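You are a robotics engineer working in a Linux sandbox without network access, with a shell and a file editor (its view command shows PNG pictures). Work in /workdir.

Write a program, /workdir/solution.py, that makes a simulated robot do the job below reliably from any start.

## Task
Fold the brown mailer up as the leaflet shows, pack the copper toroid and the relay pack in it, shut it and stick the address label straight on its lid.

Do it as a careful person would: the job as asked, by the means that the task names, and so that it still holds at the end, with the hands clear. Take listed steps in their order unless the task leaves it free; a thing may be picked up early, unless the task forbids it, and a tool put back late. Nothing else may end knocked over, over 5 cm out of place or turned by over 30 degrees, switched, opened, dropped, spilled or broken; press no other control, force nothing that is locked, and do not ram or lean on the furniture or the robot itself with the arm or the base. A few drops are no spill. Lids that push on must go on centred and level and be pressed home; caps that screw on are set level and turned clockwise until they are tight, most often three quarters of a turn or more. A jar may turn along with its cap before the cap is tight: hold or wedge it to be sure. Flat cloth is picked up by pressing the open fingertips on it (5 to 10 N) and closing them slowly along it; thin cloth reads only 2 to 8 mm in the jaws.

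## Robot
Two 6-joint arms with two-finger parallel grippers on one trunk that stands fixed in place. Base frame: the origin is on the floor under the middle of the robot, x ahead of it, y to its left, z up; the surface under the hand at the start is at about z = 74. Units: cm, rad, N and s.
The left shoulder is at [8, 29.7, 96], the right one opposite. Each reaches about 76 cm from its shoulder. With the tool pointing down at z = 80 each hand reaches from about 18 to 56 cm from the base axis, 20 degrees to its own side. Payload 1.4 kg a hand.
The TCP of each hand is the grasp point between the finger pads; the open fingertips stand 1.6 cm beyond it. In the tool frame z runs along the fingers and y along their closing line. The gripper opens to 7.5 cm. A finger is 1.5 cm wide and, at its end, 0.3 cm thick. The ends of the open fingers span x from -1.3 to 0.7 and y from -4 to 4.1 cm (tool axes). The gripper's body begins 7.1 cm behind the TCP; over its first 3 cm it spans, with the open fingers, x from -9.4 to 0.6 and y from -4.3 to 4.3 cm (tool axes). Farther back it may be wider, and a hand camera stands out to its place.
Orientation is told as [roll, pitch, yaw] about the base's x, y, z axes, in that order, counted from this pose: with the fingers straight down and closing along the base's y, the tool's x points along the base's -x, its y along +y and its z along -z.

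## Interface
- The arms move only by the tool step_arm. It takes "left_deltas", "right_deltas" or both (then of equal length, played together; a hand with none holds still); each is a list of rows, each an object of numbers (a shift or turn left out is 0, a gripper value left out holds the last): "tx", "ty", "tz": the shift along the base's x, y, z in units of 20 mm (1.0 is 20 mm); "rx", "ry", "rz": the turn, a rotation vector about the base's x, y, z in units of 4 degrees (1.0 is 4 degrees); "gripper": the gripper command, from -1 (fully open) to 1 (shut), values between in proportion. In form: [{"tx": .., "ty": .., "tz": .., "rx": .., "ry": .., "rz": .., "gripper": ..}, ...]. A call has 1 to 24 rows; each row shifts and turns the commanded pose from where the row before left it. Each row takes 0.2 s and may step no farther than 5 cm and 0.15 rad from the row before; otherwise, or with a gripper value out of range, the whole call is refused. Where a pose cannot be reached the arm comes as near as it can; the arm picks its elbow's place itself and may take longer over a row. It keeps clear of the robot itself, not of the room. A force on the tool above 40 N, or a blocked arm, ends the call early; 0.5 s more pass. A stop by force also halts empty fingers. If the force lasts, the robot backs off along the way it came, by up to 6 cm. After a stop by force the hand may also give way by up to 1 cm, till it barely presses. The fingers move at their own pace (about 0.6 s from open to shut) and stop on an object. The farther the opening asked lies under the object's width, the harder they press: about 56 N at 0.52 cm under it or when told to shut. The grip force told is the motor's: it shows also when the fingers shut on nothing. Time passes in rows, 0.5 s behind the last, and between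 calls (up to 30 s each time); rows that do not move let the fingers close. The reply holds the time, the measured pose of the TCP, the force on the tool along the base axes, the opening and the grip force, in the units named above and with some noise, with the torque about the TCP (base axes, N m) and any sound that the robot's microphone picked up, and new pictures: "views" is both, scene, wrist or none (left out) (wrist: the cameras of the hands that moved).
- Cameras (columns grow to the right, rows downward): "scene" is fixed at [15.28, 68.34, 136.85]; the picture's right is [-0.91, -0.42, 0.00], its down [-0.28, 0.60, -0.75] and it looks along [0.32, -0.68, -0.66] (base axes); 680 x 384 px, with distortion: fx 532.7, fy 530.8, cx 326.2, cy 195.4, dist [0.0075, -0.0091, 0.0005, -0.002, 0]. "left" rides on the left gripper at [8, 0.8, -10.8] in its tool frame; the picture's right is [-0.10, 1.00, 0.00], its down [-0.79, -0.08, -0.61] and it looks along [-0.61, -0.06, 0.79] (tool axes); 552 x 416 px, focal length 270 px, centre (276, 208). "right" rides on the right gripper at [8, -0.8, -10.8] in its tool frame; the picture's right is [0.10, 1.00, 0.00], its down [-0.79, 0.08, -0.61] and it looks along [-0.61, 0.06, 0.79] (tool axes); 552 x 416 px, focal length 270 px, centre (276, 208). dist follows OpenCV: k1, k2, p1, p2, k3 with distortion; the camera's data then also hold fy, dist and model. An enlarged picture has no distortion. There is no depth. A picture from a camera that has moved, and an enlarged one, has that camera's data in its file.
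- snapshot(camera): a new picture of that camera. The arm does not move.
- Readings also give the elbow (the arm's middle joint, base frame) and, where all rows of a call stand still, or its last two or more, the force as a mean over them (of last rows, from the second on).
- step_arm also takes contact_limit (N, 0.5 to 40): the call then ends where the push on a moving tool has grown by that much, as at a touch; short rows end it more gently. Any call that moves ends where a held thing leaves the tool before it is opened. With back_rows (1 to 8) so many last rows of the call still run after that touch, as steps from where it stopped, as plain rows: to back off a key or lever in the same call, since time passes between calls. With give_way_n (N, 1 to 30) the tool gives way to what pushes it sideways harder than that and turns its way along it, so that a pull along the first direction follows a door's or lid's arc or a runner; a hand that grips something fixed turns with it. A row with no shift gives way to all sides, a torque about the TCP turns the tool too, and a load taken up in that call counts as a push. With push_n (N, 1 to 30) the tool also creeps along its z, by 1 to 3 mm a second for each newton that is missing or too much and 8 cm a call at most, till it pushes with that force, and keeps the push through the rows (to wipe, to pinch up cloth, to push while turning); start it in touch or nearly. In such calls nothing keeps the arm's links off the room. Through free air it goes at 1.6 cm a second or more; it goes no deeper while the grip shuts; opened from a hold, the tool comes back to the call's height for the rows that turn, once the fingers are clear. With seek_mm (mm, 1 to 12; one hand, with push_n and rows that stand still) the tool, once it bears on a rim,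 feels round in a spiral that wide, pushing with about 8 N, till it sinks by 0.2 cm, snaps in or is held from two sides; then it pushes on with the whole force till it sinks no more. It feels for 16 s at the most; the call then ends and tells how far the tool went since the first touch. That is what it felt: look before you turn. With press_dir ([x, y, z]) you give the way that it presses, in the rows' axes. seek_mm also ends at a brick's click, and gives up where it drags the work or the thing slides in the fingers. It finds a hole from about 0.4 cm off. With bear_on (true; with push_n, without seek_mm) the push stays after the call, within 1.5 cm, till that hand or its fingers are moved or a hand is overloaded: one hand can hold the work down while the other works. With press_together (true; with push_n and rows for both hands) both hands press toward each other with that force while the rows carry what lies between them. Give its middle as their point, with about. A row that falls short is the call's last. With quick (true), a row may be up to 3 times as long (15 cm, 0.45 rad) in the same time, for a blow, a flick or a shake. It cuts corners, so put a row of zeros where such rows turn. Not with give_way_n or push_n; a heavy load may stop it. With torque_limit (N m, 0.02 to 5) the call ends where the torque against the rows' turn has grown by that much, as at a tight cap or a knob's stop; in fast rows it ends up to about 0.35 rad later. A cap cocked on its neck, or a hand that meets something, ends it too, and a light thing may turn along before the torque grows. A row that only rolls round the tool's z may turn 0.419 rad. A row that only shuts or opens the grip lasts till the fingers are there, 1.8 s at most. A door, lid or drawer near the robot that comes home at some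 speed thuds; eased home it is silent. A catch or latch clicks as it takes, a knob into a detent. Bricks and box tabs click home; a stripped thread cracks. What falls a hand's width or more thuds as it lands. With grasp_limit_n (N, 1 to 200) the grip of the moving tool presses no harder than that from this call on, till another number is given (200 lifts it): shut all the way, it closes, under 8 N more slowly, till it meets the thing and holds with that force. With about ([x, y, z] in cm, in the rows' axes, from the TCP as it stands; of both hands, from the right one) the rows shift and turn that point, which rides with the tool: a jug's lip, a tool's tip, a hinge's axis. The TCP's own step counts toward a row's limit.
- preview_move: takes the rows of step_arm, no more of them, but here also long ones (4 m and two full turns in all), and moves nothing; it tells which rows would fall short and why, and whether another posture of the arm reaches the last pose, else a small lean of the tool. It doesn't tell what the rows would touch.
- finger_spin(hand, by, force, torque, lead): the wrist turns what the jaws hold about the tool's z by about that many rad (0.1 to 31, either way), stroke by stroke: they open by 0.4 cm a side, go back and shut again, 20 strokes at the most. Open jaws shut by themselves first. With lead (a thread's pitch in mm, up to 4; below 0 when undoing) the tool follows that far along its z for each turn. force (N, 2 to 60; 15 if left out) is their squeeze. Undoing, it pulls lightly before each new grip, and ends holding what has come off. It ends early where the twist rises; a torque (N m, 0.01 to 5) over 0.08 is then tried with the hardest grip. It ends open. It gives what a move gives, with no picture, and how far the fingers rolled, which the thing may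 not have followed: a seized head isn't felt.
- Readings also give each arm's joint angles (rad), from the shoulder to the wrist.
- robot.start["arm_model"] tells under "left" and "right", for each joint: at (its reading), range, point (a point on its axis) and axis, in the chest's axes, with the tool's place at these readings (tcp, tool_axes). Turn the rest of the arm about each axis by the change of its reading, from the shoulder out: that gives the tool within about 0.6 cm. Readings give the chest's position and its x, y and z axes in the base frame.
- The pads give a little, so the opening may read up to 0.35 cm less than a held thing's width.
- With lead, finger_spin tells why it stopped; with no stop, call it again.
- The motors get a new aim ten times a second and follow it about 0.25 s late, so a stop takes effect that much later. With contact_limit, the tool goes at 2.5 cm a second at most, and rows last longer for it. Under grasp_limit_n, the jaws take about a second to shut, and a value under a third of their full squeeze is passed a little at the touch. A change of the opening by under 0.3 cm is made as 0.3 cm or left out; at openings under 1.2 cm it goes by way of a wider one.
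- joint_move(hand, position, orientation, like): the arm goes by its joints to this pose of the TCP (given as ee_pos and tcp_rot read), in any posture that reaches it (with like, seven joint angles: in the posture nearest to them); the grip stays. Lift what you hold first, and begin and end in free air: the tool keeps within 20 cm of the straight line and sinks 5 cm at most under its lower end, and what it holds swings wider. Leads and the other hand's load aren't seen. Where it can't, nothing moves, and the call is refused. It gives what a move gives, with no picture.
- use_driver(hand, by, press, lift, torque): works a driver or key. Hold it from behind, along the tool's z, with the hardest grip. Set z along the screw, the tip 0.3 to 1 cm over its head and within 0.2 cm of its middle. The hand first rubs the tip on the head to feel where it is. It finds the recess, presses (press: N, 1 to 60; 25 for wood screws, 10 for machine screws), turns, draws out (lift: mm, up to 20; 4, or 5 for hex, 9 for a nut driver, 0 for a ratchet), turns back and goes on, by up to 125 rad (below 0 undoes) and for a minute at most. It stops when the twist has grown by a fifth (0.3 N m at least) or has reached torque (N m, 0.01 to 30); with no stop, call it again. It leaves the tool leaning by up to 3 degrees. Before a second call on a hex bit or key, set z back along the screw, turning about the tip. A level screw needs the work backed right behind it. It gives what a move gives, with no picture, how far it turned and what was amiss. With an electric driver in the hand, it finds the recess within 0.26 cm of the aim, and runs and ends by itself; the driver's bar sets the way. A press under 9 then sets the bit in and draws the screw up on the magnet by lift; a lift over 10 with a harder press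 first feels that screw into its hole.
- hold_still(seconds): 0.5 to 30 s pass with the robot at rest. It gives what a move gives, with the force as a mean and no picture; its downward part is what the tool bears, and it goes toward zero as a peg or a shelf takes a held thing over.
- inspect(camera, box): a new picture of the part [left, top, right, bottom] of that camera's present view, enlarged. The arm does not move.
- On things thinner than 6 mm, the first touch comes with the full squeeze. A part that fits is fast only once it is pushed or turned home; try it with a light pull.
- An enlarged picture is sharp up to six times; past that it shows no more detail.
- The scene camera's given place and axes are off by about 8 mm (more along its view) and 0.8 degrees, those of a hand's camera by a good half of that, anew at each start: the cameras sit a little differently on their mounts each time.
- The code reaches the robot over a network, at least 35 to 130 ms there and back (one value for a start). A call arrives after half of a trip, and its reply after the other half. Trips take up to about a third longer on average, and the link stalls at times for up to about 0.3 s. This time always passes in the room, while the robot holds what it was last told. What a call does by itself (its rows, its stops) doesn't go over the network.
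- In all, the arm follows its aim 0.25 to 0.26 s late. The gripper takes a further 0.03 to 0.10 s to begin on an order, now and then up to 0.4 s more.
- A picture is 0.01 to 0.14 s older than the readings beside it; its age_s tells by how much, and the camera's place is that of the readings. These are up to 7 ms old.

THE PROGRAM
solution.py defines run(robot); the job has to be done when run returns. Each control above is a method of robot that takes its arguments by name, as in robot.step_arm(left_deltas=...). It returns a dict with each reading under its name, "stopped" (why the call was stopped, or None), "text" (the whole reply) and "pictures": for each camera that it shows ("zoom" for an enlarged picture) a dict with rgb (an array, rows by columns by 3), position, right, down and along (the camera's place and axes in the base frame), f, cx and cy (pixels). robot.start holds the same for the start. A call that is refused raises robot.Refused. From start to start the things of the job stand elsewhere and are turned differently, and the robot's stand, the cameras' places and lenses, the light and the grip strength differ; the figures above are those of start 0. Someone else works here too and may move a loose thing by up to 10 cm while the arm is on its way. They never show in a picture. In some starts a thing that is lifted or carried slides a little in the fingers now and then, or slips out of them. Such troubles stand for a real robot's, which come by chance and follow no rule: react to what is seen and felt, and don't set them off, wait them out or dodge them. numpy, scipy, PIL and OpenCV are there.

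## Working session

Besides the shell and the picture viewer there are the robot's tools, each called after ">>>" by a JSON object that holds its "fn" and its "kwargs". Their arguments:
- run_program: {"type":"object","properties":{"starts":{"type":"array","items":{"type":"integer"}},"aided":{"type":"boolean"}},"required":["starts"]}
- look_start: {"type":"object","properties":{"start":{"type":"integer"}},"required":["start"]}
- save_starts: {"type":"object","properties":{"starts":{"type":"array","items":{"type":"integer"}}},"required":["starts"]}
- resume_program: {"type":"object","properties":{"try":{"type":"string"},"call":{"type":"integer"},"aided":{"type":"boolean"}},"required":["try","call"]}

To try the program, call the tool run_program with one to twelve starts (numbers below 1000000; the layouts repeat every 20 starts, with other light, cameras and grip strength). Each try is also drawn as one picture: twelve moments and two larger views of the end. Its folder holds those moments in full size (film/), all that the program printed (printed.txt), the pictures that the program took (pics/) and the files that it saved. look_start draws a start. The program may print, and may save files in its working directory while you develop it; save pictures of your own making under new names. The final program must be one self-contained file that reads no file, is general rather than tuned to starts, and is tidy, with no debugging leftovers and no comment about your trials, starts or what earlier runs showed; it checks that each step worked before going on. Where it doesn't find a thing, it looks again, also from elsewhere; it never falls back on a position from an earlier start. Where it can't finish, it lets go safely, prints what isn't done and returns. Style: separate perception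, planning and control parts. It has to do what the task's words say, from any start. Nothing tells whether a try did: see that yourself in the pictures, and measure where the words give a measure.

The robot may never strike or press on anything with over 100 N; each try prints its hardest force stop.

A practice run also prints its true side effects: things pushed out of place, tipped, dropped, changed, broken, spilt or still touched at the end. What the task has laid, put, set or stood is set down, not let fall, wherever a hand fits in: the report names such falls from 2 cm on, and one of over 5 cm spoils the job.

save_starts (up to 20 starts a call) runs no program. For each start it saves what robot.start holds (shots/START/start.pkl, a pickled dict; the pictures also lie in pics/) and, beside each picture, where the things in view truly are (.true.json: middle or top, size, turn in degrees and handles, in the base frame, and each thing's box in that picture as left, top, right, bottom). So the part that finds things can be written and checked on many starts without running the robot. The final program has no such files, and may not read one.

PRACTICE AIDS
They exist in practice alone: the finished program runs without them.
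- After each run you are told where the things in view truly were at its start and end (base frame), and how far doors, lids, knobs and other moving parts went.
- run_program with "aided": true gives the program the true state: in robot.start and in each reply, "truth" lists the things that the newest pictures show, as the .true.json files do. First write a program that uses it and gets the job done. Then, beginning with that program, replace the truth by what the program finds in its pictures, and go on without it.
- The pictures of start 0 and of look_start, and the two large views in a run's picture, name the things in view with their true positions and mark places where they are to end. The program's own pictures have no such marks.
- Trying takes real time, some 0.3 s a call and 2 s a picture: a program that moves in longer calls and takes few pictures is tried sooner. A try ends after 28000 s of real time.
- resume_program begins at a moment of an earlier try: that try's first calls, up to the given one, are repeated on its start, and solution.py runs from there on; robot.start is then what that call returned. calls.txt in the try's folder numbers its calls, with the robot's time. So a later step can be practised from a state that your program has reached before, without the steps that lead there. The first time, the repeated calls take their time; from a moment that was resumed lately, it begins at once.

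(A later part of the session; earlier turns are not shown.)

```bash
cd /workdir; cat src/35_strokes.py src/32_routes.py; cat exp/live.py exp/p2.py
```

```text
# ---------------------------------------------------------------- planning: strokes, in the mailer's frame

OPEN = 7.5
CREASE_MOMENT = 0.7  # N cm, for each cm of crease
PRESS = 20.0  # N: with which a hand holds the blank down
FACE_SLOPE = rad(8)  # of the fingers' outer faces


class Step:
    """One row's aim for one hand: the tool's pose, the opening, and a force to push with at a point of the tool."""

    def __init__(self, target, width=None, force=None, at=(0, 0, TIP)):
        self.target, self.width, self.force, self.at = target, width, force, at

    def within(self, frame):
        return Step(frame @ self.target, self.width, None if self.force is None else frame[:3, :3] @ self.force, self.at)


def raised(tool, height):
    return pose(height * Z) @ tool


class Edge:
    """A spot on the outer edge of a panel that lies on the table, and the arc on which it rises."""

    def __init__(self, name, spot):
        _, point, self.axis, _ = PANELS[name]
        self.name, self.out = name, np.cross(Z, self.axis)
        self.moment = CREASE_MOMENT * np.ptp(PANELS[name][3] @ self.axis)
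        self.length = (vec(*spot, 0) - point) @ self.out
        self.hinge = vec(*spot, CARD / 2) - self.length * self.out

    def direction(self, angle):
        return self.out * math.cos(angle) + Z * math.sin(angle)


class Pinch:
    """Raises a flat panel with one hand: one open finger stands on its parent, the other is shut on its edge,
    and the hand rolls over the standing finger."""

    PRESS, PACE = 23.0, rad(7)
    TILTS = (-0.7, -0.7, -1.6, 0.2)  # degrees by which the standing finger is the lower one, from try to try

    def __init__(self, edge, hand, side, slant, roll):
        self.edge, self.hand, self.roll = edge, hand, rad(roll)
        upright = aimed(Z + side * math.tan(rad(slant)), side)
        outer, self.middle = np.sign(upright[:, 1] @ edge.out) * Y, vec(0.45 * np.sign(slant), 0, TIP)
        self.catching, self.standing = self.middle + 3.73 * outer, self.middle - 3.8 * outer
        self.axes = rot(-edge.axis * (CARD + 0.03) / OPEN) @ upright
        self.stroke = [Step(raised(self.start(0), 2.5))] + self.rolling(self.start(0), np.linspace(0, self.roll, 3), self.PRESS)

    def start(self, angle, tilt=0.0):
        """The tool's pose with both fingertips down, for a panel that stands at this angle."""
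        spot = self.edge.hinge * [1, 1, 0] + self.edge.out * (self.edge.length * math.cos(angle) + 0.3)
        level = placed(self.axes, spot, self.catching)
        return turn_about(apply(level, self.middle), self.edge.axis * tilt) @ level

    def rolling(self, start, rolls, press):
        return [Step(turn_about(apply(start, self.standing), self.edge.axis * roll) @ start, 0, -Z * press, self.standing)
                for roll in rolls]

    def fits(self, room, frame, card):
        return room.allows(self.hand, [step.within(frame) for step in self.stroke], card)


class Press:
    """Holds the mailer down with the shut fingertips."""

    def __init__(self, axes, point, force=PRESS, width=0.0, touched=()):
        lowest = tip_corner(axes, -Z) * [1, abs(axes[2, 1]) > 0.05, 1]
        self.tool, self.force, self.width, self.touched = placed(axes, point, lowest), -Z * force, width, touched
        self.approach = raised(self.tool, 2)

    def taking(self):
        return [Step(raised(self.tool, 1))] + touch_down(self.tool, -self.force[2])

    def loosening(self):
        return []

    def leaving(self):
        return [Step(self.tool, force=-Z * press) for press in (5, 0)] + [Step(raised(self.tool, z)) for z in (0.5, 1.5, 3)]


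def presses(hand, points, frame, height=CARD, force=PRESS, touched=()):
    """Ways for one hand to press on one of these points, the more upright ones first."""
    side = frame[:3, :3].T @ Y * -SIDES[hand]
    near = frame[:3, :3].T @ -X
    leans = [(15, 15), (25, 0), (25, 25), (5, 30), (25, -15), (38, 0), (35, 25), (15, 40), (38, -20), (48, 0), (45, 30),
             (54, 0), (54, 25)]
    axes = [aimed(Z + side * math.tan(rad(out)) + near * math.tan(rad(back)),
                  near * math.cos(rad(turn)) + side * math.sin(rad(turn))) for out, back in leans for turn in (45, 0, 90)]
    return [Press(a, vec(*point, height), force, 0.0, touched) for point in points for a in axes]


class Grip:
    """Holds the mailer by the faces of a panel."""

    width = 5.0

    def __init__(self, tool, touched, first, force=5, reach_in=5.0):
        """`first` is the pose in which the panel is taken."""
        self.tool, self.touched, self.first, self.force, self.reach_in = tool, touched, first, -Z * force, reach_in
        self.approach = self.first @ pose(-reach_in * Z)

    def taking(self):
        return ([Step(blend(self.approach, self.first, share)) for share in (0.2, 0.5, 0.76, 1, 1)]
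                + [Step(self.first, 0)] * 4 + self.setting())

    def setting(self):
        return [Step(blend(self.first, self.tool, share), force=self.force) for share in np.linspace(0.2, 1, 5)]

    def loosening(self):
        return [Step(self.tool, 0, self.force * 0.3)] + [Step(self.tool, self.width)] * 2

    def leaving(self):
        return [Step(self.tool @ pose(-Z * self.reach_in * k)) for k in (0.2, 0.6, 1)]


class FrontGrip(Grip):
    """Holds the mailer by its front wall, and sets that wall upright."""

    def __init__(self, hand, angles, along, slant, height=2.8, width=5.0):
        side, self.width, self.wall = SIDES[hand] * X, width, angles["front"]
        flat = placed(aimed(-Y + side * math.tan(rad(slant)), side), vec(0, -HALF_WIDTH - height, CARD / 2) + along * side, (0, 0, TIP))
        upright, first = (panel_poses({"front": wall})["front"] @ flat for wall in (rad(89), self.wall))
        super().__init__(upright, ("front",), first, 9)

    def lifting(self, tilts):
        """Steps that tilt the mailer about its back edge by so many degrees."""
        return [Step(tilted(rad(tilt)) @ self.tool) for tilt in tilts]


def front_grips(hand, angles):
    return [FrontGrip(hand, angles, along, slant) for slant in (28, 38) for along in (4.4, 3.2)]


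class Fold:
    """Folds a raised panel right over with the flat of the shut fingers while the other hand holds the blank."""

    DEPTH = 1.4

    def __init__(self, edge, hand, side, slant, lean, anchors):
        """The fingers slant to one side, and lean outward, by so many degrees."""
        self.edge, self.hand, self.anchors, self.hold = edge, hand, anchors, None
        self.axes = aimed(Z + edge.out * math.tan(rad(lean)) + side * math.tan(rad(slant)), side)
        self.face = rad(90 - lean) + FACE_SLOPE
        self.corner = tip_corner(self.axes, -edge.out - Z)
        self.stroke = [Step(self.tool(a, self.DEPTH, beyond)) for a, beyond in zip(rad([25, 65, 110, 178]), (1, 0, 0, 0))]

    def tool(self, angle, depth=0.0, beyond=0.0):
        """The tool's pose with the panel's edge lying on the finger, `depth` above its tip."""
        edge = self.edge
        tip = (edge.hinge + edge.length * edge.direction(angle) - depth * edge.direction(max(angle, self.face))
               - CARD / 2 * edge.direction(angle + math.pi / 2))
        return placed(self.axes, tip + beyond * edge.out, self.corner)

    def fits(self, room, frame, card):
        """Whether both hands have room with the mailer in this frame; chooses the holding hand's pose."""
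        if not room.allows(self.hand, [step.within(frame) for step in self.stroke], card):
            return False
        holder, name = OTHER[self.hand], self.edge.name
        swept = [{name: angle} for angle in rad([45, 70, 90, 110, 135, 160])]
        self.hold = choose_hold(room, holder, frame, presses(holder, self.anchors, frame), self.stroke, swept)
        return self.hold is not None


class Carry:
    """Slides the mailer by a grip on its front wall."""

    def __init__(self, hand, grip, start, goal):
        self.hand, self.grip, self.start, self.goal = hand, grip, start, goal

    def fits(self, room, angles):
        for share in (0, 0.5, 1):
            frame = blend(self.start, self.goal, share)
            stroke = [Step(frame @ tool, self.grip.width) for tool in (self.grip.approach, self.grip.first)]
            if not room.allows(self.hand, stroke, standing_card(frame, [angles], self.grip.touched)):
                return False
        return True


def plan_carry(room, start, goal, angles):
    for hand in HANDS:
        for grip in front_grips(hand, angles) + [FrontGrip(hand, angles, 2.4, 17)]:
            if Carry(hand, grip, start, goal).fits(room, angles):
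                return Carry(hand, grip, start, goal)
    raise Trouble("no room to slide the mailer")


class Together:
    """Strokes of several kinds that must all have room; of each kind the first that has is chosen."""

    def __init__(self, *kinds):
        self.kinds, self.chosen = kinds, []

    def fits(self, room, frame, card):
        found = (next((way for way in ways if way.fits(room, frame, card)), None) for ways in self.kinds)
        self.chosen = list(itertools.takewhile(bool, found))
        return len(self.chosen) == len(self.kinds)


def pinches(name, hands=HANDS):
    """The ways to raise the flat front wall, or the flat back wall by an ear, the preferred ones first."""
    along, out = (3.5, -10.2) if name == "front" else (9.9, 9.87)
    return [Pinch(Edge(name, (along * SIDES[hand], out)), hand, SIDES[hand] * X, slant, roll)
            for roll in (33, 26) for slant in (0, 8, 15) for hand in hands]


def front_folds():
    """The ways to fold the raised front wall over."""
    return [Fold(Edge("front", (5.5 * s, -10.2)), hand, s * X, slant, lean, [(-2 * s, 2.6), (-4 * s, 2.6)])
            for lean in (0, -10) for slant in (12, 22, 30) for hand, s in SIDES.items()]


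def touch_down(tool, press, at=(0, 0, TIP)):
    """Steps that bring the fingertips down on a spot and press."""
    return [Step(raised(tool, z)) for z in (0.5, 0.15)] + [Step(tool, force=-Z * press * k, at=at) for k in (0.3, 0.65, 1, 1)]
def rest_pose(hand, height=94.0):
    """A place for a hand that has nothing to do."""
    side = -SIDES[hand]
    return pose((36, 30 * side, height), aimed(Z - 0.2 * X, -X + 0.3 * side * Y))


def sweep(room, start, end, stride, turn):
    """Tool poses of both hands on the way between two sets of joint angles, in steps of a given size."""
    poses = lambda share: {hand: room.kinematics[hand].chain(start[hand] + share * (end[hand] - start[hand]))[0]
                           for hand in HANDS}
    coarse = [poses(share) for share in np.linspace(0, 1, 5)]
    steps = np.array([gap(a[hand], b[hand]) for a, b in zip(coarse, coarse[1:]) for hand in HANDS]) / [stride, turn]
    count = max(1, math.ceil(4 * steps.max()))
    return [poses((i + 1) / count) for i in range(count)]


def lifted(room, hand, tool, height):
    """Joint angles with the fingertips at least so high, as nearly over the given pose as the arm can."""
    rise = max(0.0, height - apply(tool, [0, 0, TIP])[2])
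    inward = unit((room.kinematics[hand].points[0] - tool[:3, 3]) * [1, 1, 0])
    tilts = [turn_about(tool[:3, 3], np.cross(Z, inward) * rad(tilt)) @ tool for tilt in (0, 10, 20, 30, 40)]
    postures = room.postures(hand, [raised(option, rise) for option in tilts])
    return postures.q[np.argmax(postures.margin > rad(4))]


def plan_route(room, now, targets, widths, card):
    """Joint angles for both hands from their present poses to the targets, clear of everything; `widths` are
    their openings at the start and at the end."""
    goals = {**now, **targets}
    joints = lambda tools: {hand: room.postures(hand, tools[hand]).q for hand in HANDS}
    rests = joints({hand: rest_pose(hand) for hand in HANDS})
    top = max([card[:, 2].max()] + [TABLE_Z + 2]) + 2.5

    def candidates(now, goals):
        start, end = joints(now), joints(goals)
        yield [start, end]
        for height in (top, top + 4, top + 9):
            up, over = ({hand: lifted(room, hand, tools[hand], height) if hand in targets else start[hand]
                         for hand in HANDS} for tools in (now, goals))
            yield [start, up, end]
            yield [start, over, end]
            yield [start, up, over, end]
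            for hand in targets if len(targets) == 2 else ():
                yield [start, up, {**up, hand: over[hand]}, over, end]
            yield [start, up, {**up, **{hand: rests[hand] for hand in targets}}, over, end]

    def routes():
        """The plain ways first, then those on which a hand leaves or arrives along its fingers."""
        yield from candidates(now, goals)
        for back in (7, 13):
            for hand in targets:
                away, before = ({**tools, hand: tools[hand] @ pose(-back * Z)} for tools in (now, goals))
                yield from (route + [joints(goals)] for route in candidates(now, before))
                yield from ([joints(now)] + route for route in candidates(away, goals))

    def leeways(tools):
        shares = np.linspace(0, 1, len(tools))
        postures = {hand: room.postures(hand, [stage[hand] for stage in tools], np.interp(shares, [0.3, 0.6], widths[hand])) for hand in HANDS}
        apart = clearance(postures["left"].centres, postures["right"].centres, postures["left"].radii)
        return np.array([room.leeway(hand, postures[hand], card) for hand in targets] + [apart - 0.5])

    needed = np.minimum(leeways([now, goals]).min(1) - 0.15, 1.5)
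    best = (-np.inf, None)
    for route in routes():
        tools = [stage for a, b in zip(route, route[1:]) for stage in sweep(room, a, b, 2.0, 0.15)]
        spare = (leeways(tools).min(1) - needed).min()
        if spare >= 0:
            return route
        best = max(best, (spare, route), key=lambda pair: pair[0])
    if best[0] < -1.0:
        raise Trouble("no clear way for the hands")
    return best[1]


def standing_card(frame, states, without=()):
    """Points of the panels that stand clear of the table, for each of these sets of hinge angles."""
    points = np.vstack([mailer_points(angles, [name for name in PANEL_NAMES if name not in without]) for angles in states])
    return apply(frame, points[points[:, 2] > 0.6])


def choose_hold(room, hand, frame, holds, stroke, states):
    """The first of these holds that leaves room for the other hand's stroke and for the panels it moves, or None."""
    tools, touched = np.array([hold.tool for hold in holds]), holds[0].touched
    level = [{**state, "tilt": 0.0} for state in states]
    postures = room.postures(hand, frame @ np.stack([tools, [hold.approach for hold in holds]], 1), holds[0].width)
    fit = room.leeway(hand, postures, standing_card(frame, [level[0], level[-1]], touched)).min(1) > 0.6
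    fit &= room.leeway(hand, room.postures(hand, frame @ tools), standing_card(frame, level, touched)) > 0.6
    fit &= room.leeway(hand, room.postures(hand, frame @ tilted(max(state.get("tilt", 0) for state in states)) @ tools)) > 0.6
    worker = room.commanded(OTHER[hand], [step.within(frame) for step in stroke])
    for index in np.flatnonzero(fit):
        if clearance(postures.centres[index, :, None], worker.centres, worker.radii).min() > ARM_GAP:
            pushing = room.commanded(hand, [Step(holds[index].tool, force=holds[index].force).within(frame)])
            if room.body_leeway(hand, pushing).min() > 0.4 and clearance(pushing.centres, worker.centres, worker.radii).min() > ARM_GAP:
                return holds[index]
    return None
import pickle,time,os,traceback
np.set_printoptions(precision=2,suppress=True,linewidth=200)
AL=lambda n:n.replace(' wall top',' top').replace(' lid wing',' wing').replace(' wall','').replace(' flap','')
AB=lambda n:''.join(w[0] for w in n.replace('wing','g').split()) if ' ' in n else n
FR=lambda f:None if f is None else np.r_[f[:2,3],deg(yaw_of(f))].round(1)
T0=time.time()
import builtins
def print(*a,**k):
    with open("out.txt","a") as f: builtins.print(*a,file=f)
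class Spy:
    def __init__(s,robot,n=0): s.r=robot; s.n=n; s.start=robot.start; s.Refused=robot.Refused; s.truth={}; s.fresh={}; s.t=0; s.eat(robot.start)
    def eat(s,r):
        s.fresh.update({t['name'].replace('brown mailer ',''):t for t in (r.get('truth') or [])}); s.truth.update(s.fresh); s.t=r.get('time',s.t)
    def __getattr__(s,name):
        def f(**k):
            s.n+=1; r=getattr(s.r,name)(**k)
            if name not in('snapshot','inspect'): s.fresh={}
            s.eat(r)
            if 'left_ee_pos' in r and name!='snapshot':
                open('log.txt','a').write('%d %.1f %s '%(s.n,r['time'],''.join(h[0]+str(len(k[h+'_deltas'])) for h in HANDS if h+'_deltas' in k) or name)+' | '.join('%s w%.2f f%s'%(r[h+'_ee_pos'],r[h+'_grip_width'],r[h+'_wrist_force']) for h in HANDS)+'\n')
            for l in r['text'].split('\n'):
                if name not in('inspect','snapshot') and l.strip() and not l.startswith(('time','left_','right_','chest','truth','picture','stops so far','left joints','right joints')): print('   [%d] %s'%(s.n,l[:110]))
            return r
        return f
def overlay(belief,p,name,polys=()):
    im=cv2.cvtColor(p.rgb,cv2.COLOR_RGB2BGR).copy(); poses=Model(belief.box,belief.angles).poses
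    for c in [apply(t,c[3]) for t,c in zip(poses,PANELS.values())]+list(polys):
        cv2.polylines(im,[np.clip(p.project(c)*16,-1e5,1e5).astype('i4')],True,(0,255,0),1,cv2.LINE_AA,4)
    cv2.imwrite(name+'.jpg',im)
def compare(w,tag):
    fr=w.rig.robot.fresh; T={AL(n):t['now'] for n,t in fr.items() if 'now' in t}; m=fr.get('brown mailer'); A=w.belief.angles; b=FR(w.belief.box)
    s='  %s[%d] box %s'%(tag,w.rig.robot.n,b)
    if m: s+=' err %s%s'%(np.r_[b[:2]-m['centre'][:2],(b[2]-m['yaw']+180)%360-180].round(1),' TILT %s'%m['tilt'] if m['tilt'] else '')
    if T: s+=' '+' '.join('%s=%d/%d%s'%(AB(n),T[n],deg(A[n]),'!!'*int(abs(T[n]-deg(A[n]))>5)) for n in HINGES if n in T and (abs(T[n]-deg(A[n]))>2.5 or (tag=='obs' and abs(T[n])>3 and n not in w.locked)))
    else: s+=' '+' '.join('%s=%d'%(AB(n),deg(A[n])) for n in HINGES if tag=='obs' and abs(A[n])>.05 and n not in w.locked)
    print(s,flush=True)
def keep(w,pics,before,tag,**more):
    n=w.rig.robot.n
    pickle.dump(dict(pics=[{k:v for k,v in p.__dict__.items() if k not in('smooth','warmth','colours')} for p in pics],mean=before.mean,cov=before.cov,truth=dict(w.rig.robot.fresh),**more),open('k%03d_%s.pkl'%(n,tag),'wb'))
    for p in pics: overlay(w.belief,p,'s%03d_%s_%s'%(n,tag,p.source))
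def hook(cls,name):
    def deco(f):
        old=getattr(cls,name); setattr(cls,name,lambda s,*a,**k:f(old,s,*a,**k))
    return deco
PICS=[]; PEEK=set()
@hook(Rig,'picture')
def _(old,s,*a):
    p=old(s,*a); PICS.append(p); return p
@hook(Watcher,'look')
def _(old,s,*hands):
    PICS.clear(); b=s.belief.copy()
    try: old(s,*hands)
    finally: compare(s,'look'); keep(s,PICS,b,'look')
@hook(Watcher,'observe')
def _(old,s,hinges=()):
    PICS.clear(); b=s.belief.copy(); old(s,hinges); compare(s,'obs'); keep(s,PICS,b,'obs',hinges=hinges,locked=set(s.locked))
@hook(Watcher,'survey')
def _(old,s):
    PICS.clear()
    try: old(s)
    finally: keep(s,PICS,s.belief,'survey')
    compare(s,'survey'); print('   edge',s.table.edge,'label',FR(s.label),[(i.name,FR(f)) for i,f in s.places.items()])
@hook(Watcher,'sight_item')
def _(old,s,item,hand):
    PICS.clear(); r=old(s,item,hand); t=s.rig.robot.fresh.get(item.name,{}); print('  item',item.name,r,FR(s.places[item]),t.get('centre'),t.get('yaw')); keep(s,PICS,s.belief,'item'); return r
@hook(Watcher,'contents')
def _(old,s):
    PICS.clear(); r=old(s); fr=s.rig.robot.fresh; print('  contents',[i.name for i in r],[(apply(inv(s.belief.box),fr[i.name]['centre']),fr[i.name]['tilt']) for i in ITEMS if i.name in fr]); keep(s,PICS,s.belief,'contents'); return r
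@hook(Watcher,'sight_label')
def _(old,s,hand,frame,*a,**k):
    PICS.clear(); r=old(s,hand,frame,*a,**k); t=s.rig.robot.fresh.get('address label',{})
    print('  label',hand,None if r is None else np.r_[r[:3,3],deg(yaw_of(r))],t.get('centre'),t.get('yaw'),t.get('tilt')); keep(s,PICS,s.belief,'label',frame=frame)
    for p in PICS: overlay(s.belief,p,'s%03d_label_%s'%(s.rig.robot.n,p.source),[apply(frame if r is None else r,LABEL_HALF*np.array([[1,1,0],[1,-1,0],[-1,-1,0],[-1,1,0]]))])
    return r
def snap(w,tag):
    p=w.close_up('scene',apply(w.belief.box,np.array([(u,v,z) for u in(-16,16) for v in(-9,12) for z in(0,12)])))
    if p is not None: cv2.imwrite('s%03d_%s.jpg'%(w.rig.robot.n,tag.replace(' ','_')),p.rgb[...,::-1])
    return ' '.join('%s=%d'%(AB(AL(n)),t['now']) for n,t in w.rig.robot.fresh.items() if 'now' in t and abs(t['now'])>3 and AL(n) not in w.locked)
BOTH=set()
def note(s,tag,hand,**v):
    if tag in BOTH:
        PICS.clear(); ps=[s.rig.picture(h) for h in HANDS]; keep(s.watcher,ps,s.belief,tag,hand=hand)
    a=s.arms[hand]; B=inv(s.belief.box); r=s.rig.reply
    print('     %s[%d] %s tip %s w %.2f f %s'%(tag,s.rig.robot.n,hand[0],apply(B@a.tool,FINGERTIP).round(1),a.opening,r[hand+'_wrist_force']),' '.join('%s %s'%(k,np.round(x,1)) for k,x in v.items()),snap(s.watcher,tag) if tag in PEEK else '',flush=True)
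Bench.note=note
@hook(Bench,'back_off')
def _(old,s):
    print('     trouble:',snap(s.watcher,'trouble'),[l.name for l in traceback.extract_tb(__import__('sys').exc_info()[2])][1:]); old(s)
@hook(Job,'move')
def _(old,s,goal):
    print('  move',FR(s.belief.box),'->',FR(goal)); old(s,goal)
def save(job,name):
    rig,w=job.rig,job.watcher
    pickle.dump(dict(n=rig.robot.n,start={k:v for k,v in rig.robot.start.items()},mean=job.belief.mean,cov=job.belief.cov,reply={k:v for k,v in rig.reply.items() if k!='pictures'},
      arms={h:{k:v for k,v in a.__dict__.items() if k not in('belief','kinematics')} for h,a in rig.arms.items()},table=w.table.__dict__,places={i.name:f for i,f in w.places.items()},label=w.label,locked=w.locked,
      job={k:v for k,v in job.__dict__.items() if k not in('rig','belief','room','watcher','bench','handling','peel')}),open(name,'wb'))
def restore(robot,path):
    st=pickle.load(open(path,'rb')); spy=Spy(robot,st['n']); spy.start=st['start']; job=Job(spy); w=job.watcher
    job.belief.mean,job.belief.cov=st['mean'],st['cov']; job.rig.reply=st['reply']; job.__dict__.update(st['job'])
    for h,a in job.rig.arms.items(): a.__dict__.update(st['arms'][h])
    tb=Table.__new__(Table); tb.__dict__.update(st['table']); job.room.things['table']=tb; w.note_label(st['label']); w.locked=st['locked']
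    for i in ITEMS:
        if i.name in st['places']: w.note_item(i,st['places'][i.name])
    return job
STOP=[]; CAP=[2400]
@hook(Job,'next_task')
def _(old,s):
    t=old(s); save(s,'cp%03d.pkl'%s.rig.robot.n); print('TASK',t and t[0],'call',s.rig.robot.n,'t %.0f'%s.rig.robot.t,'real %.0f cpu %.0f'%(time.time()-T0,time.process_time()),flush=True)
    return None if t and (t[0] in STOP or time.time()-T0>CAP[0]) else t
real_run=run
FROM=[None]
def run(robot):
    try:
        if robot.start['time']>1: resume(robot,*FROM)
        else: real_run(Spy(robot))
    except Exception: print('CRASH',traceback.format_exc()[-1500:])
def resume(robot,tr,n,retry=True):
    job=restore(robot,'/workdir/runs/%s/cp%03d.pkl'%(tr,n))
    try: job.work(); print('DONE')
    except Trouble as t: print('Not done:',t); job.bench.back_off()
    job.rig.travel(**{h:rest_pose(h) for h in HANDS})
START=int(os.getcwd().split('start')[-1])
if START%2: Pinch.PACE=rad(4.5)
PEEK|={'pressed','left','rolled','pinched','curled'}
Job.MOST_TRIES=4
```

```bash
cd /workdir; cat src/45_watching.py src/22_tracking.py
```

```text
# ---------------------------------------------------------------- control: looking

ITEMS = (RELAY, TOROID)


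class Watcher:
    """Takes the cameras to where they are needed, and keeps track of where things are."""

    def __init__(self, rig):
        self.rig, self.belief, self.room, self.arms = rig, rig.belief, rig.room, rig.arms
        self.scene = Picture(rig.robot.start["pictures"]["scene"], "scene")
        self.places, self.label, self.locked = {}, None, set()

    @property
    def table(self):
        return self.room.things["table"]

    def note_item(self, item, frame):
        self.places[item], self.room.things[item.name] = frame, item.block(frame)

    def forget_item(self, item):
        self.places.pop(item, None)
        self.room.things.pop(item.name, None)

    def note_label(self, frame):
        self.label, self.room.things["feeder"] = frame, feeder_block(frame)

    def pictures(self, *hands):
        for hand in hands:
            self.belief.hand_moved(hand)
        return [self.rig.picture(hand) for hand in hands]

    def close_up(self, source, points):
        """An enlarged picture of the part of a camera's view that holds these points, or None if they are outside it."""
        view = self.scene if source == "scene" else self.rig.wrap_picture(self.rig.robot.start["pictures"][source], source)
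        self.belief.place_camera(view)
        pixels = view.project(points)
        half = view.size / 2 * np.clip((np.ptp(pixels, axis=0) / view.size).max(), 0.17, 1)
        middle = (pixels.min(0) + pixels.max(0)) / 2
        if np.any(np.abs(middle - view.size / 2) > view.size / 2):
            return None
        middle = np.clip(middle, half, view.size - half)
        return self.rig.picture(source, np.r_[middle - half, middle + half])

    def tour(self, shift):
        """Pictures of the whole table from both hands."""
        pictures = []
        for poses in survey_poses(shift):
            self.rig.travel(dict.fromkeys(HANDS, 0), **poses)
            pictures += self.pictures(*HANDS)
        return pictures

    def on_table(self, point):
        return self.table.edge < point[0] < 80 and abs(point[1]) < 55

    def find_mounts(self):
        """Learns where each camera sits on its hand from the fingertips, as two close-ups with different grounds show them."""
        seen = {hand: [] for hand in HANDS}
        for poses in itertools.chain(survey_poses(4), survey_poses(0), [{hand: rest_pose(hand) for hand in HANDS}]):
            self.rig.travel(dict.fromkeys(seen, OPEN), **poses)
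            for hand in list(seen):
                arm = self.arms[hand]
                mount = find_fingertips(self.rig.picture(hand, [156, 115, 396, 245]), arm.mount) if arm.opening > OPEN - 0.1 else None
                if mount is not None and any(gap(mount, other)[0] < 0.12 for other in seen[hand]):
                    arm.mount = mount
                    del seen[hand]
                elif mount is not None:
                    seen[hand].append(mount)
            if not seen:
                break

    def survey(self):
        """Finds the flat blank, the table's bounds, the items and the label."""
        for shift in (0, 4, 2, 6):
            self.belief.forget()
            self.room.things.clear()
            seen = self.tour(shift)
            pictures = [self.rig.picture("scene")] + seen
            if not fit_blank(self.belief, pictures):
                continue
            self.room.things["table"] = Table(seen, self.belief.box)
            label, frames = find_label(seen, self.table.edge), [item.find(pictures, self.on_table) for item in ITEMS]
            if any(frame is None for frame in frames + [label]) or out_of_place(self.belief, seen, self.table):
                continue
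            self.note_label(label)
            for item, frame in zip(ITEMS, frames):
                self.note_item(item, frame)
            self.table.clear(np.min([thing.distance(TABLE_GRID) for thing in self.room.without("table").things.values()], 0) < 3)
            return
        raise Trouble("the things of the job were not all found")

    def calibrate(self):
        """Learns the arms' errors from varied views of the flat blank."""
        middle = np.clip(self.belief.box[:3, 3], [34, -8, TABLE_Z], [42, 8, TABLE_Z])
        for hand in HANDS:
            for tool in calibration_poses(self.room, hand, middle):
                self.visit(hand, tool)
                self.look(hand)

    def look(self, *hands):
        """Refines the mailer's pose from where these hands are."""
        pictures, before = self.pictures(*hands), self.belief.copy()
        fit_mailer(self.belief, pictures)
        if out_of_place(self.belief, pictures, self.table):
            self.belief.take_over(before)
            raise Trouble("the mailer is not where it was")

    def overview(self):
        """Pictures of the whole mailer: from both hands, and from the scene camera if it has it in view."""
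        self.rig.travel(dict.fromkeys(HANDS, 0), **vantages(self.room, self.belief.box, self.belief.angles))
        points = apply(self.belief.box, mailer_points(self.belief.angles))
        scene = self.close_up("scene", np.vstack([points + 5 * way for way in (X, -X, Y, -Y, Z)]))
        return self.pictures(*HANDS) + ([] if scene is None else [scene])

    def observe(self, hinges=()):
        """Measures the mailer anew, when these of its hinges may have come to any angle."""
        free = [name for name in HINGES if name not in self.locked]
        self.belief.loosen([self.belief.hinge(name) for name in free], rad(1.5))
        self.belief.nudged(0.15, 0.7)
        pictures, before = self.overview(), self.belief.copy()
        reassess(self.belief, pictures, [name for name in free if name in hinges])
        for search in ([], free, free):
            if not out_of_place(self.belief, pictures[:2], self.table):
                break
            self.belief.take_over(before)
            self.belief.nudged(1, 4)
            relocate(self.belief, pictures[:2])
            pictures = self.overview() if gap(self.belief.box, before.box)[0] > 2 else pictures
            reassess(self.belief, pictures, [name for name in free if name in hinges or name in search])
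        if out_of_place(self.belief, pictures[:2], self.table):
            raise Trouble("the mailer was not found again")
        for item, place in list(self.places.items()):
            frame = item.find(pictures, lambda point: np.linalg.norm(point - place[:3, 3]) < 13)
            if frame is not None and gap(frame, place)[0] > 2:
                self.note_item(item, frame)

    def sight_item(self, item, hand):
        """Whether a hand's camera shows an item near its noted place; notes the new one."""
        place = self.places[item][:3, 3]
        frame = item.find(self.pictures(hand), lambda point: np.linalg.norm(point - place) < 13)
        if frame is not None:
            self.note_item(item, frame)
        return frame is not None

    def search_item(self, item):
        """Looks all over the table for an item."""
        self.forget_item(item)
        for shift in (0, 4):
            frame = item.find(self.tour(shift) + [self.rig.picture("scene")], self.on_table)
            if frame is not None:
                return self.note_item(item, frame)
        raise Trouble(f"the {item.name} was not found")

    def vantage(self, hand, frame, bearings, elevations, distances):
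        """A pose from which a hand sees a frame's origin; the bearings count from its x."""
        card = apply(self.belief.box, mailer_points(self.belief.angles))
        return vantage(self.room, hand, frame[:3, 3], yaw_of(frame) + rad(np.array(bearings)), elevations, distances, card)

    def visit(self, hand, tool):
        self.rig.travel({hand: 0}, **{hand: tool, OTHER[hand]: rest_pose(OTHER[hand])})

    def over_lid(self, hand):
        return self.vantage(hand, self.belief.box @ LABEL_PLACE, 90 - SIDES[hand] * vec(90, 105, 75, 120, 140), (50, 42, 58), (26, 30))

    def contents(self):
        """The items that are seen to lie in the open mailer."""
        self.visit("left", self.vantage("left", self.belief.box, (-110, -90, -130, -150, 180), (72, 66, 60), (30, 27)))
        picture, = self.pictures("left")
        return [item for item in ITEMS if item.lies_in(picture, self.belief.box)]

    def label_on_lid(self):
        self.visit("left", self.over_lid("left"))
        self.look("left")
        label = self.sight_label("left", self.belief.box @ LABEL_PLACE)
        if label is None:
            raise Trouble("the label is not on the lid")
        return label

    def sight_label(self, hand, frame, ranging=False, least=0.6):
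        """The label's pose as a hand's camera shows it near a frame, or None if less than a share of its outline is seen."""
        picture = self.close_up(hand, apply(frame, 2 * LABEL_HALF * np.array([X, -X, Y, -Y])))
        found, share = (None, 0) if picture is None else fit_label(picture, frame, ranging)
        return found if share > least else None

    def find_label_again(self):
        """Measures the label on its feeder from nearby; if it is not there, looks all over the table."""
        for shift in (None, 0, 4):
            label = self.label if shift is None else find_label(self.tour(shift), self.table.edge)
            if label is not None:
                self.note_label(label)
                self.visit("right", self.vantage("right", label, (-90, -65, -115, -40, -140, 0, 180), (55, 65, 45), (25, 29)))
                label = self.sight_label("right", label)
                if label is not None:
                    return self.note_label(label)
        raise Trouble("the label was not found")
# ---------------------------------------------------------------- perception: the mailer's edges


class Outline:
    """Points along the edges of the mailer's panels."""

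    def __init__(self, spacing=0.4):
        points, outward, panel = [], [], []
        for index, (_, _, _, corners) in enumerate(PANELS.values()):
            for a, b in zip(corners, np.roll(corners, -1, 0)):
                count = max(1, int(np.linalg.norm(b - a) / spacing))
                points += [a + (b - a) * (i + 0.5) / count for i in range(count)]
                outward += [np.cross(unit(b - a), Z)] * count
                panel += [index] * count
        self.points, self.outward, self.panel = np.array(points), np.array(outward), np.array(panel)
        self.carries = np.array([[name in family(hinge) for hinge in HINGES] for name in PANEL_NAMES])


OUTLINE = Outline()


class Model:
    """The mailer at a pose and a set of hinge angles."""

    def __init__(self, box, angles):
        local = panel_poses(angles)
        self.poses = np.array([box @ local[name] for name in PANEL_NAMES])
        own = self.poses[OUTLINE.panel]
        self.points = np.einsum("nij,nj->ni", own[:, :3, :3], OUTLINE.points) + own[:, :3, 3]
        self.outward, self.faces = np.einsum("nij,nj->ni", own[:, :3, :3], OUTLINE.outward), own[:, :3, 2]

    def first_hit(self, eye, rays):
        """For each ray, the depth at which it first meets a panel (inf for none), and that panel's normal."""
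        nearest, normals = np.full(len(rays), np.inf), np.zeros_like(rays)
        for t, (_, _, _, corners) in zip(self.poses, PANELS.values()):
            start, way = (eye - t[:3, 3]) @ t[:3, :3], rays @ t[:3, :3]
            depth = (CARD / 2 - start[2]) / np.where(np.abs(way[:, 2]) < 1e-9, 1e-9, way[:, 2])
            spots = (start + depth[:, None] * way)[:, :2]
            near = np.flatnonzero((depth > 0) & (depth < nearest)
                                  & np.all((spots > corners.min(0)[:2]) & (spots < corners.max(0)[:2]), 1))
            hit = near[inside_polygon(corners, spots[near])] if len(near) else near
            nearest[hit], normals[hit] = depth[hit], t[:3, 2]
        return nearest, normals

    def jacobian(self, belief, chosen, gradients):
        """Rows for residuals with these gradients at some outline points, over the mailer's part of the state."""
        points = self.points[chosen]
        rows = np.zeros((len(points), len(belief.mean)))
        rows[:, belief.part["box"]] = np.c_[gradients, np.cross(points - self.poses[0, :3, 3], gradients)]
        for j, name in enumerate(HINGES):
            _, pivot, axis, _ = PANELS[name]
            t = self.poses[j + 1]
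            lever = np.cross(points - apply(t, pivot), gradients) @ (t[:3, :3] @ axis)
            rows[:, belief.hinge(name)] = lever * OUTLINE.carries[OUTLINE.panel[chosen], j]
        return rows


class Edges:
    """The outline points that a picture should show as an edge, with their pixels and outward normals there."""

    def __init__(self, picture, model, among=slice(None)):
        self.picture, self.model, eye = picture, model, picture.pose[:3, 3]
        chosen = np.arange(len(model.points))[among]
        depth = apply(inv(picture.pose), model.points[chosen])[:, 2]
        pixels = picture.project(model.points[chosen])
        chosen, depth, pixels = (a[(depth > 3) & np.all((pixels > 3) & (pixels < picture.size - 4), 1)] for a in (chosen, depth, pixels))
        points, outward, faces = model.points[chosen], model.outward[chosen], model.faces[chosen]
        tangents = picture.project(points + 0.05 * np.cross(faces, outward)) - pixels
        normals = tangents[:, ::-1] * [1, -1] / (np.linalg.norm(tangents, axis=1, keepdims=True) + 1e-9)
        normals *= np.sign(np.sum(normals * (picture.project(points + 0.05 * outward) - pixels), 1))[:, None]
        scale = picture.f / depth
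        probes = pixels + normals * scale[:, None] * vec(0, 0.1, 0.5)[:, None, None]
        hits, behind = model.first_hit(eye, picture.rays(probes.reshape(-1, 2)))
        hits, behind = hits.reshape(3, -1), behind.reshape(3, -1, 3)
        skyline = np.isinf(hits[1:]).all(0)
        stands_out = (hits[1] > depth + 1) | (np.abs(np.sum(behind[2] * faces, 1)) < 0.85)
        keep = skyline | ((hits[0] > depth - 0.3) & (hits[2] > depth - 1) & np.isfinite(hits[2]) & stands_out)
        self.chosen, self.pixels, self.normals, self.scale, self.skyline = (a[keep] for a in (chosen, pixels, normals, scale, skyline))

    def across(self, image, offsets, border=0.0):
        """An image's values at these offsets (pixels) along each normal."""
        if not len(self.chosen):
            return np.zeros((0, np.shape(offsets)[-1]))
        return sample(image.astype(np.float32), self.pixels[:, None] + self.normals[:, None] * offsets[..., None], border)

    def strengths(self, reach):
        """Offsets, and at each how clear an edge the picture has there (1 is barely clear), where it is not hidden."""
        picture, offsets = self.picture, np.arange(-reach - 2, reach + 2.1, 0.5)
        warmth, light = self.across(picture.warmth, offsets, np.nan), self.across(np.log(picture.colours.light), offsets, np.nan)
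        hidden = self.across(picture.colours.hidden, offsets, 1.0) > 0
        cooler = np.nan_to_num(warmth[:, :-4] - warmth[:, 4:]) * (warmth[:, 4:] < 0.3) / 0.07
        shaded = np.nan_to_num(np.abs(light[:, :-4] - light[:, 4:])) * (np.minimum(warmth[:, :-4], warmth[:, 4:]) > 0.36) / 0.12
        clear = ~(hidden[:, :-4] | hidden[:, 4:])
        return offsets[2:-2], np.where(self.skyline[:, None], cooler, np.minimum(shaded, 5)) * clear, clear[:, clear.shape[1] // 2]

    def matches(self, reach):
        """For the points with a clear edge within reach: their places in these arrays, and that edge's offset."""
        offsets, strengths, seen = self.strengths(reach)
        rows = np.arange(len(strengths))
        best = np.clip(np.argmax(strengths * np.exp(-0.5 * (offsets / reach) ** 2), 1), 2, len(offsets) - 3)
        near = np.maximum(np.stack([strengths[rows, best + k] for k in range(-2, 3)], 1), 0)
        good = np.flatnonzero((strengths[rows, best] > 1) & seen & (self.skyline | (reach <= 12)))
        return good, (offsets[best] + 0.5 * (near @ np.arange(-2, 3)) / (near.sum(1) + 1e-9))[good]

    def support(self):
        """Evidence for the edges being where they are drawn, less that of the table showing inside them."""
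        offsets, strengths, seen = self.strengths(3)
        found = np.clip(strengths * np.exp(-0.5 * (offsets / 3) ** 2) / 1.5, 0, 1).max(1, initial=0)
        bare = self.across(self.picture.colours.pale, -0.3 * self.scale[:, None])[:, 0] * self.skyline
        beyond = self.across(self.picture.colours.pale, 0.4 * self.scale[:, None])[:, 0]
        return np.sum((found - np.where(self.skyline & (beyond == 0), 0.1, 0.35) - bare) * seen)

    def contradictions(self, table):
        """How many probes beside the silhouette show table for card or card for table, and how many tell either."""
        colours, sides = self.picture.colours, self.scale[:, None] * [-0.6, 1.2]
        pale, brown = self.across(colours.pale, sides) > 0.5, self.across(colours.brown, sides) > 0.5
        outside = np.isinf(self.model.first_hit(self.picture.pose[:3, 3], self.picture.rays(self.pixels + self.normals * sides[:, 1:]))[0])
        inside = np.isfinite(self.model.first_hit(self.picture.pose[:3, 3], self.picture.rays(self.pixels + self.normals * sides[:, :1]))[0])
        ground = self.picture.on_level(self.pixels + self.normals * sides[:, 1:], TABLE_Z)
        telling = (inside & outside & self.skyline & table.shows_bare(ground) & (self.picture.rays(self.pixels)[:, 2] < 0) & (pale | brown).all(1))
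        return vec(np.sum(telling & (pale[:, 0] | brown[:, 1])), np.sum(telling))


def fit_mailer(belief, pictures, reaches=(20, 12, 8, 5, 3, 3)):
    """Updates the belief from these pictures; returns the number of edge points that agree."""
    prior, precision = belief.mean.copy(), np.linalg.inv(belief.cov)
    for reach in reaches:
        model, rows, misses, trust = Model(belief.box, belief.angles), [], [], []
        for picture in pictures:
            camera, pivot = belief.place_camera(picture)
            edges = Edges(picture, model)
            good, offsets = edges.matches(reach)
            chosen = edges.chosen[good]
            gradients = picture.gradients(model.points[chosen], edges.normals[good])
            rows.append(model.jacobian(belief, chosen, gradients)
                        - np.c_[gradients, np.cross(model.points[chosen] - pivot, gradients)] @ camera)
            misses.append(offsets)
            trust.append(np.where(edges.skyline[good], 1, 0.15) * min(1.0, (14 / np.median(np.r_[edges.scale, 1])) ** 2))
        rows, misses, trust = np.vstack(rows), np.concatenate(misses), np.concatenate(trust)
        step, sigma = np.zeros_like(prior), max(reach / 4, 0.8)
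        for width in (reach / 2, reach / 4, reach / 5, reach / 5):
            weights = trust / (1 + ((misses - rows @ step) / width) ** 2) / sigma ** 2
            information = precision + rows.T @ (rows * weights[:, None])
            step = np.linalg.solve(information, rows.T @ (weights * misses) + precision @ (prior - belief.mean))
        belief.mean = belief.mean + step
    belief.cov = np.linalg.inv(information)
    for picture in pictures:
        belief.place_camera(picture)
    return int(np.sum(np.abs(misses - rows @ step) < 1))


def fit_blank(belief, pictures):
    """Whether these pictures show the flat blank; fits the belief to them, one after the other."""
    frame = find_blank(pictures)
    if frame is not None:
        belief.put(frame, 2.5, 10)
        for picture in pictures:
            for hand in HANDS:
                belief.hand_moved(hand)
            fit_mailer(belief, [picture], (40, 28, 18, 12, 8, 5, 3, 3))
        for picture in pictures:
            belief.place_camera(picture)
    return frame is not None


def search_hinge(belief, pictures, name):
    """Sets a hinge's angle to the one that these pictures bear out best, with a slight liking for the expected one."""
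    expected, (_, pivot, axis, _) = belief.angles[name], PANELS[name]
    carried = OUTLINE.carries[OUTLINE.panel, HINGES.index(name)] & (np.linalg.norm(np.cross(OUTLINE.points - pivot, axis), axis=1) > 0.4)

    def score(angle):
        model = Model(belief.box, {**belief.angles, name: angle})
        return sum(Edges(picture, model, carried).support() for picture in pictures) - 4 * min(1.0, abs(angle - expected) / rad(30))

    step = 2 if len(family(name)) > 2 else 3
    belief.expect(name, deg(max(rad(np.arange(-6, 116, step)), key=score)), 3)


def reassess(belief, pictures, hinges):
    """Fits the mailer to the pictures when these hinges may stand at any angle."""
    trial = belief.copy()
    fit_mailer(trial, pictures)
    for name in hinges:
        search_hinge(trial, pictures, name)
        belief.expect(name, deg(trial.angles[name]), 3)
    fit_mailer(belief, pictures)


def relocate(belief, pictures, span=13.0):
    """Moves the mailer to where the pictures show card within its silhouette and table around it, if that is elsewhere."""
    box, model = belief.box, Model(belief.box, belief.angles)
    shifts = np.arange(-span, span + 0.1, 1.0)
    frames = np.array([box @ level(x, y, yaw, 0) for yaw in rad(np.arange(-45, 46, 5)) for x in shifts for y in shifts] + [box])
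    scores = np.zeros(len(frames))
    for picture in pictures:
        edges = Edges(picture, model)
        evidence = np.float32(picture.colours.brown * 1.0 - picture.colours.pale)
        pixels, normals, scale = (a[edges.skyline][::3] for a in (edges.pixels, edges.normals, edges.scale))
        for beyond in (-0.8, 0.8, 2.0) if len(pixels) else ():
            points = picture.pose[:3, 3] + picture.rays(pixels + normals * beyond * scale[:, None]) * (picture.f / scale)[:, None]
            moved = apply(inv(box), points) @ np.swapaxes(frames[:, :3, :3], 1, 2) + frames[:, None, :3, 3]
            scores += sample(evidence, picture.project(moved)).sum(1) * (1 if beyond < 0 else -0.5)
    best = frames[np.argmax(scores)]
    if scores[-1] < 0.8 * scores.max():
        belief.put(best, 1.0, 4)


def out_of_place(belief, pictures, table):
    """Whether these pictures contradict the mailer's believed silhouette."""
    model = Model(belief.box, belief.angles)
    against, telling = sum(Edges(picture, model).contradictions(table) for picture in pictures)
    return against > 8 + 0.4 * telling
```

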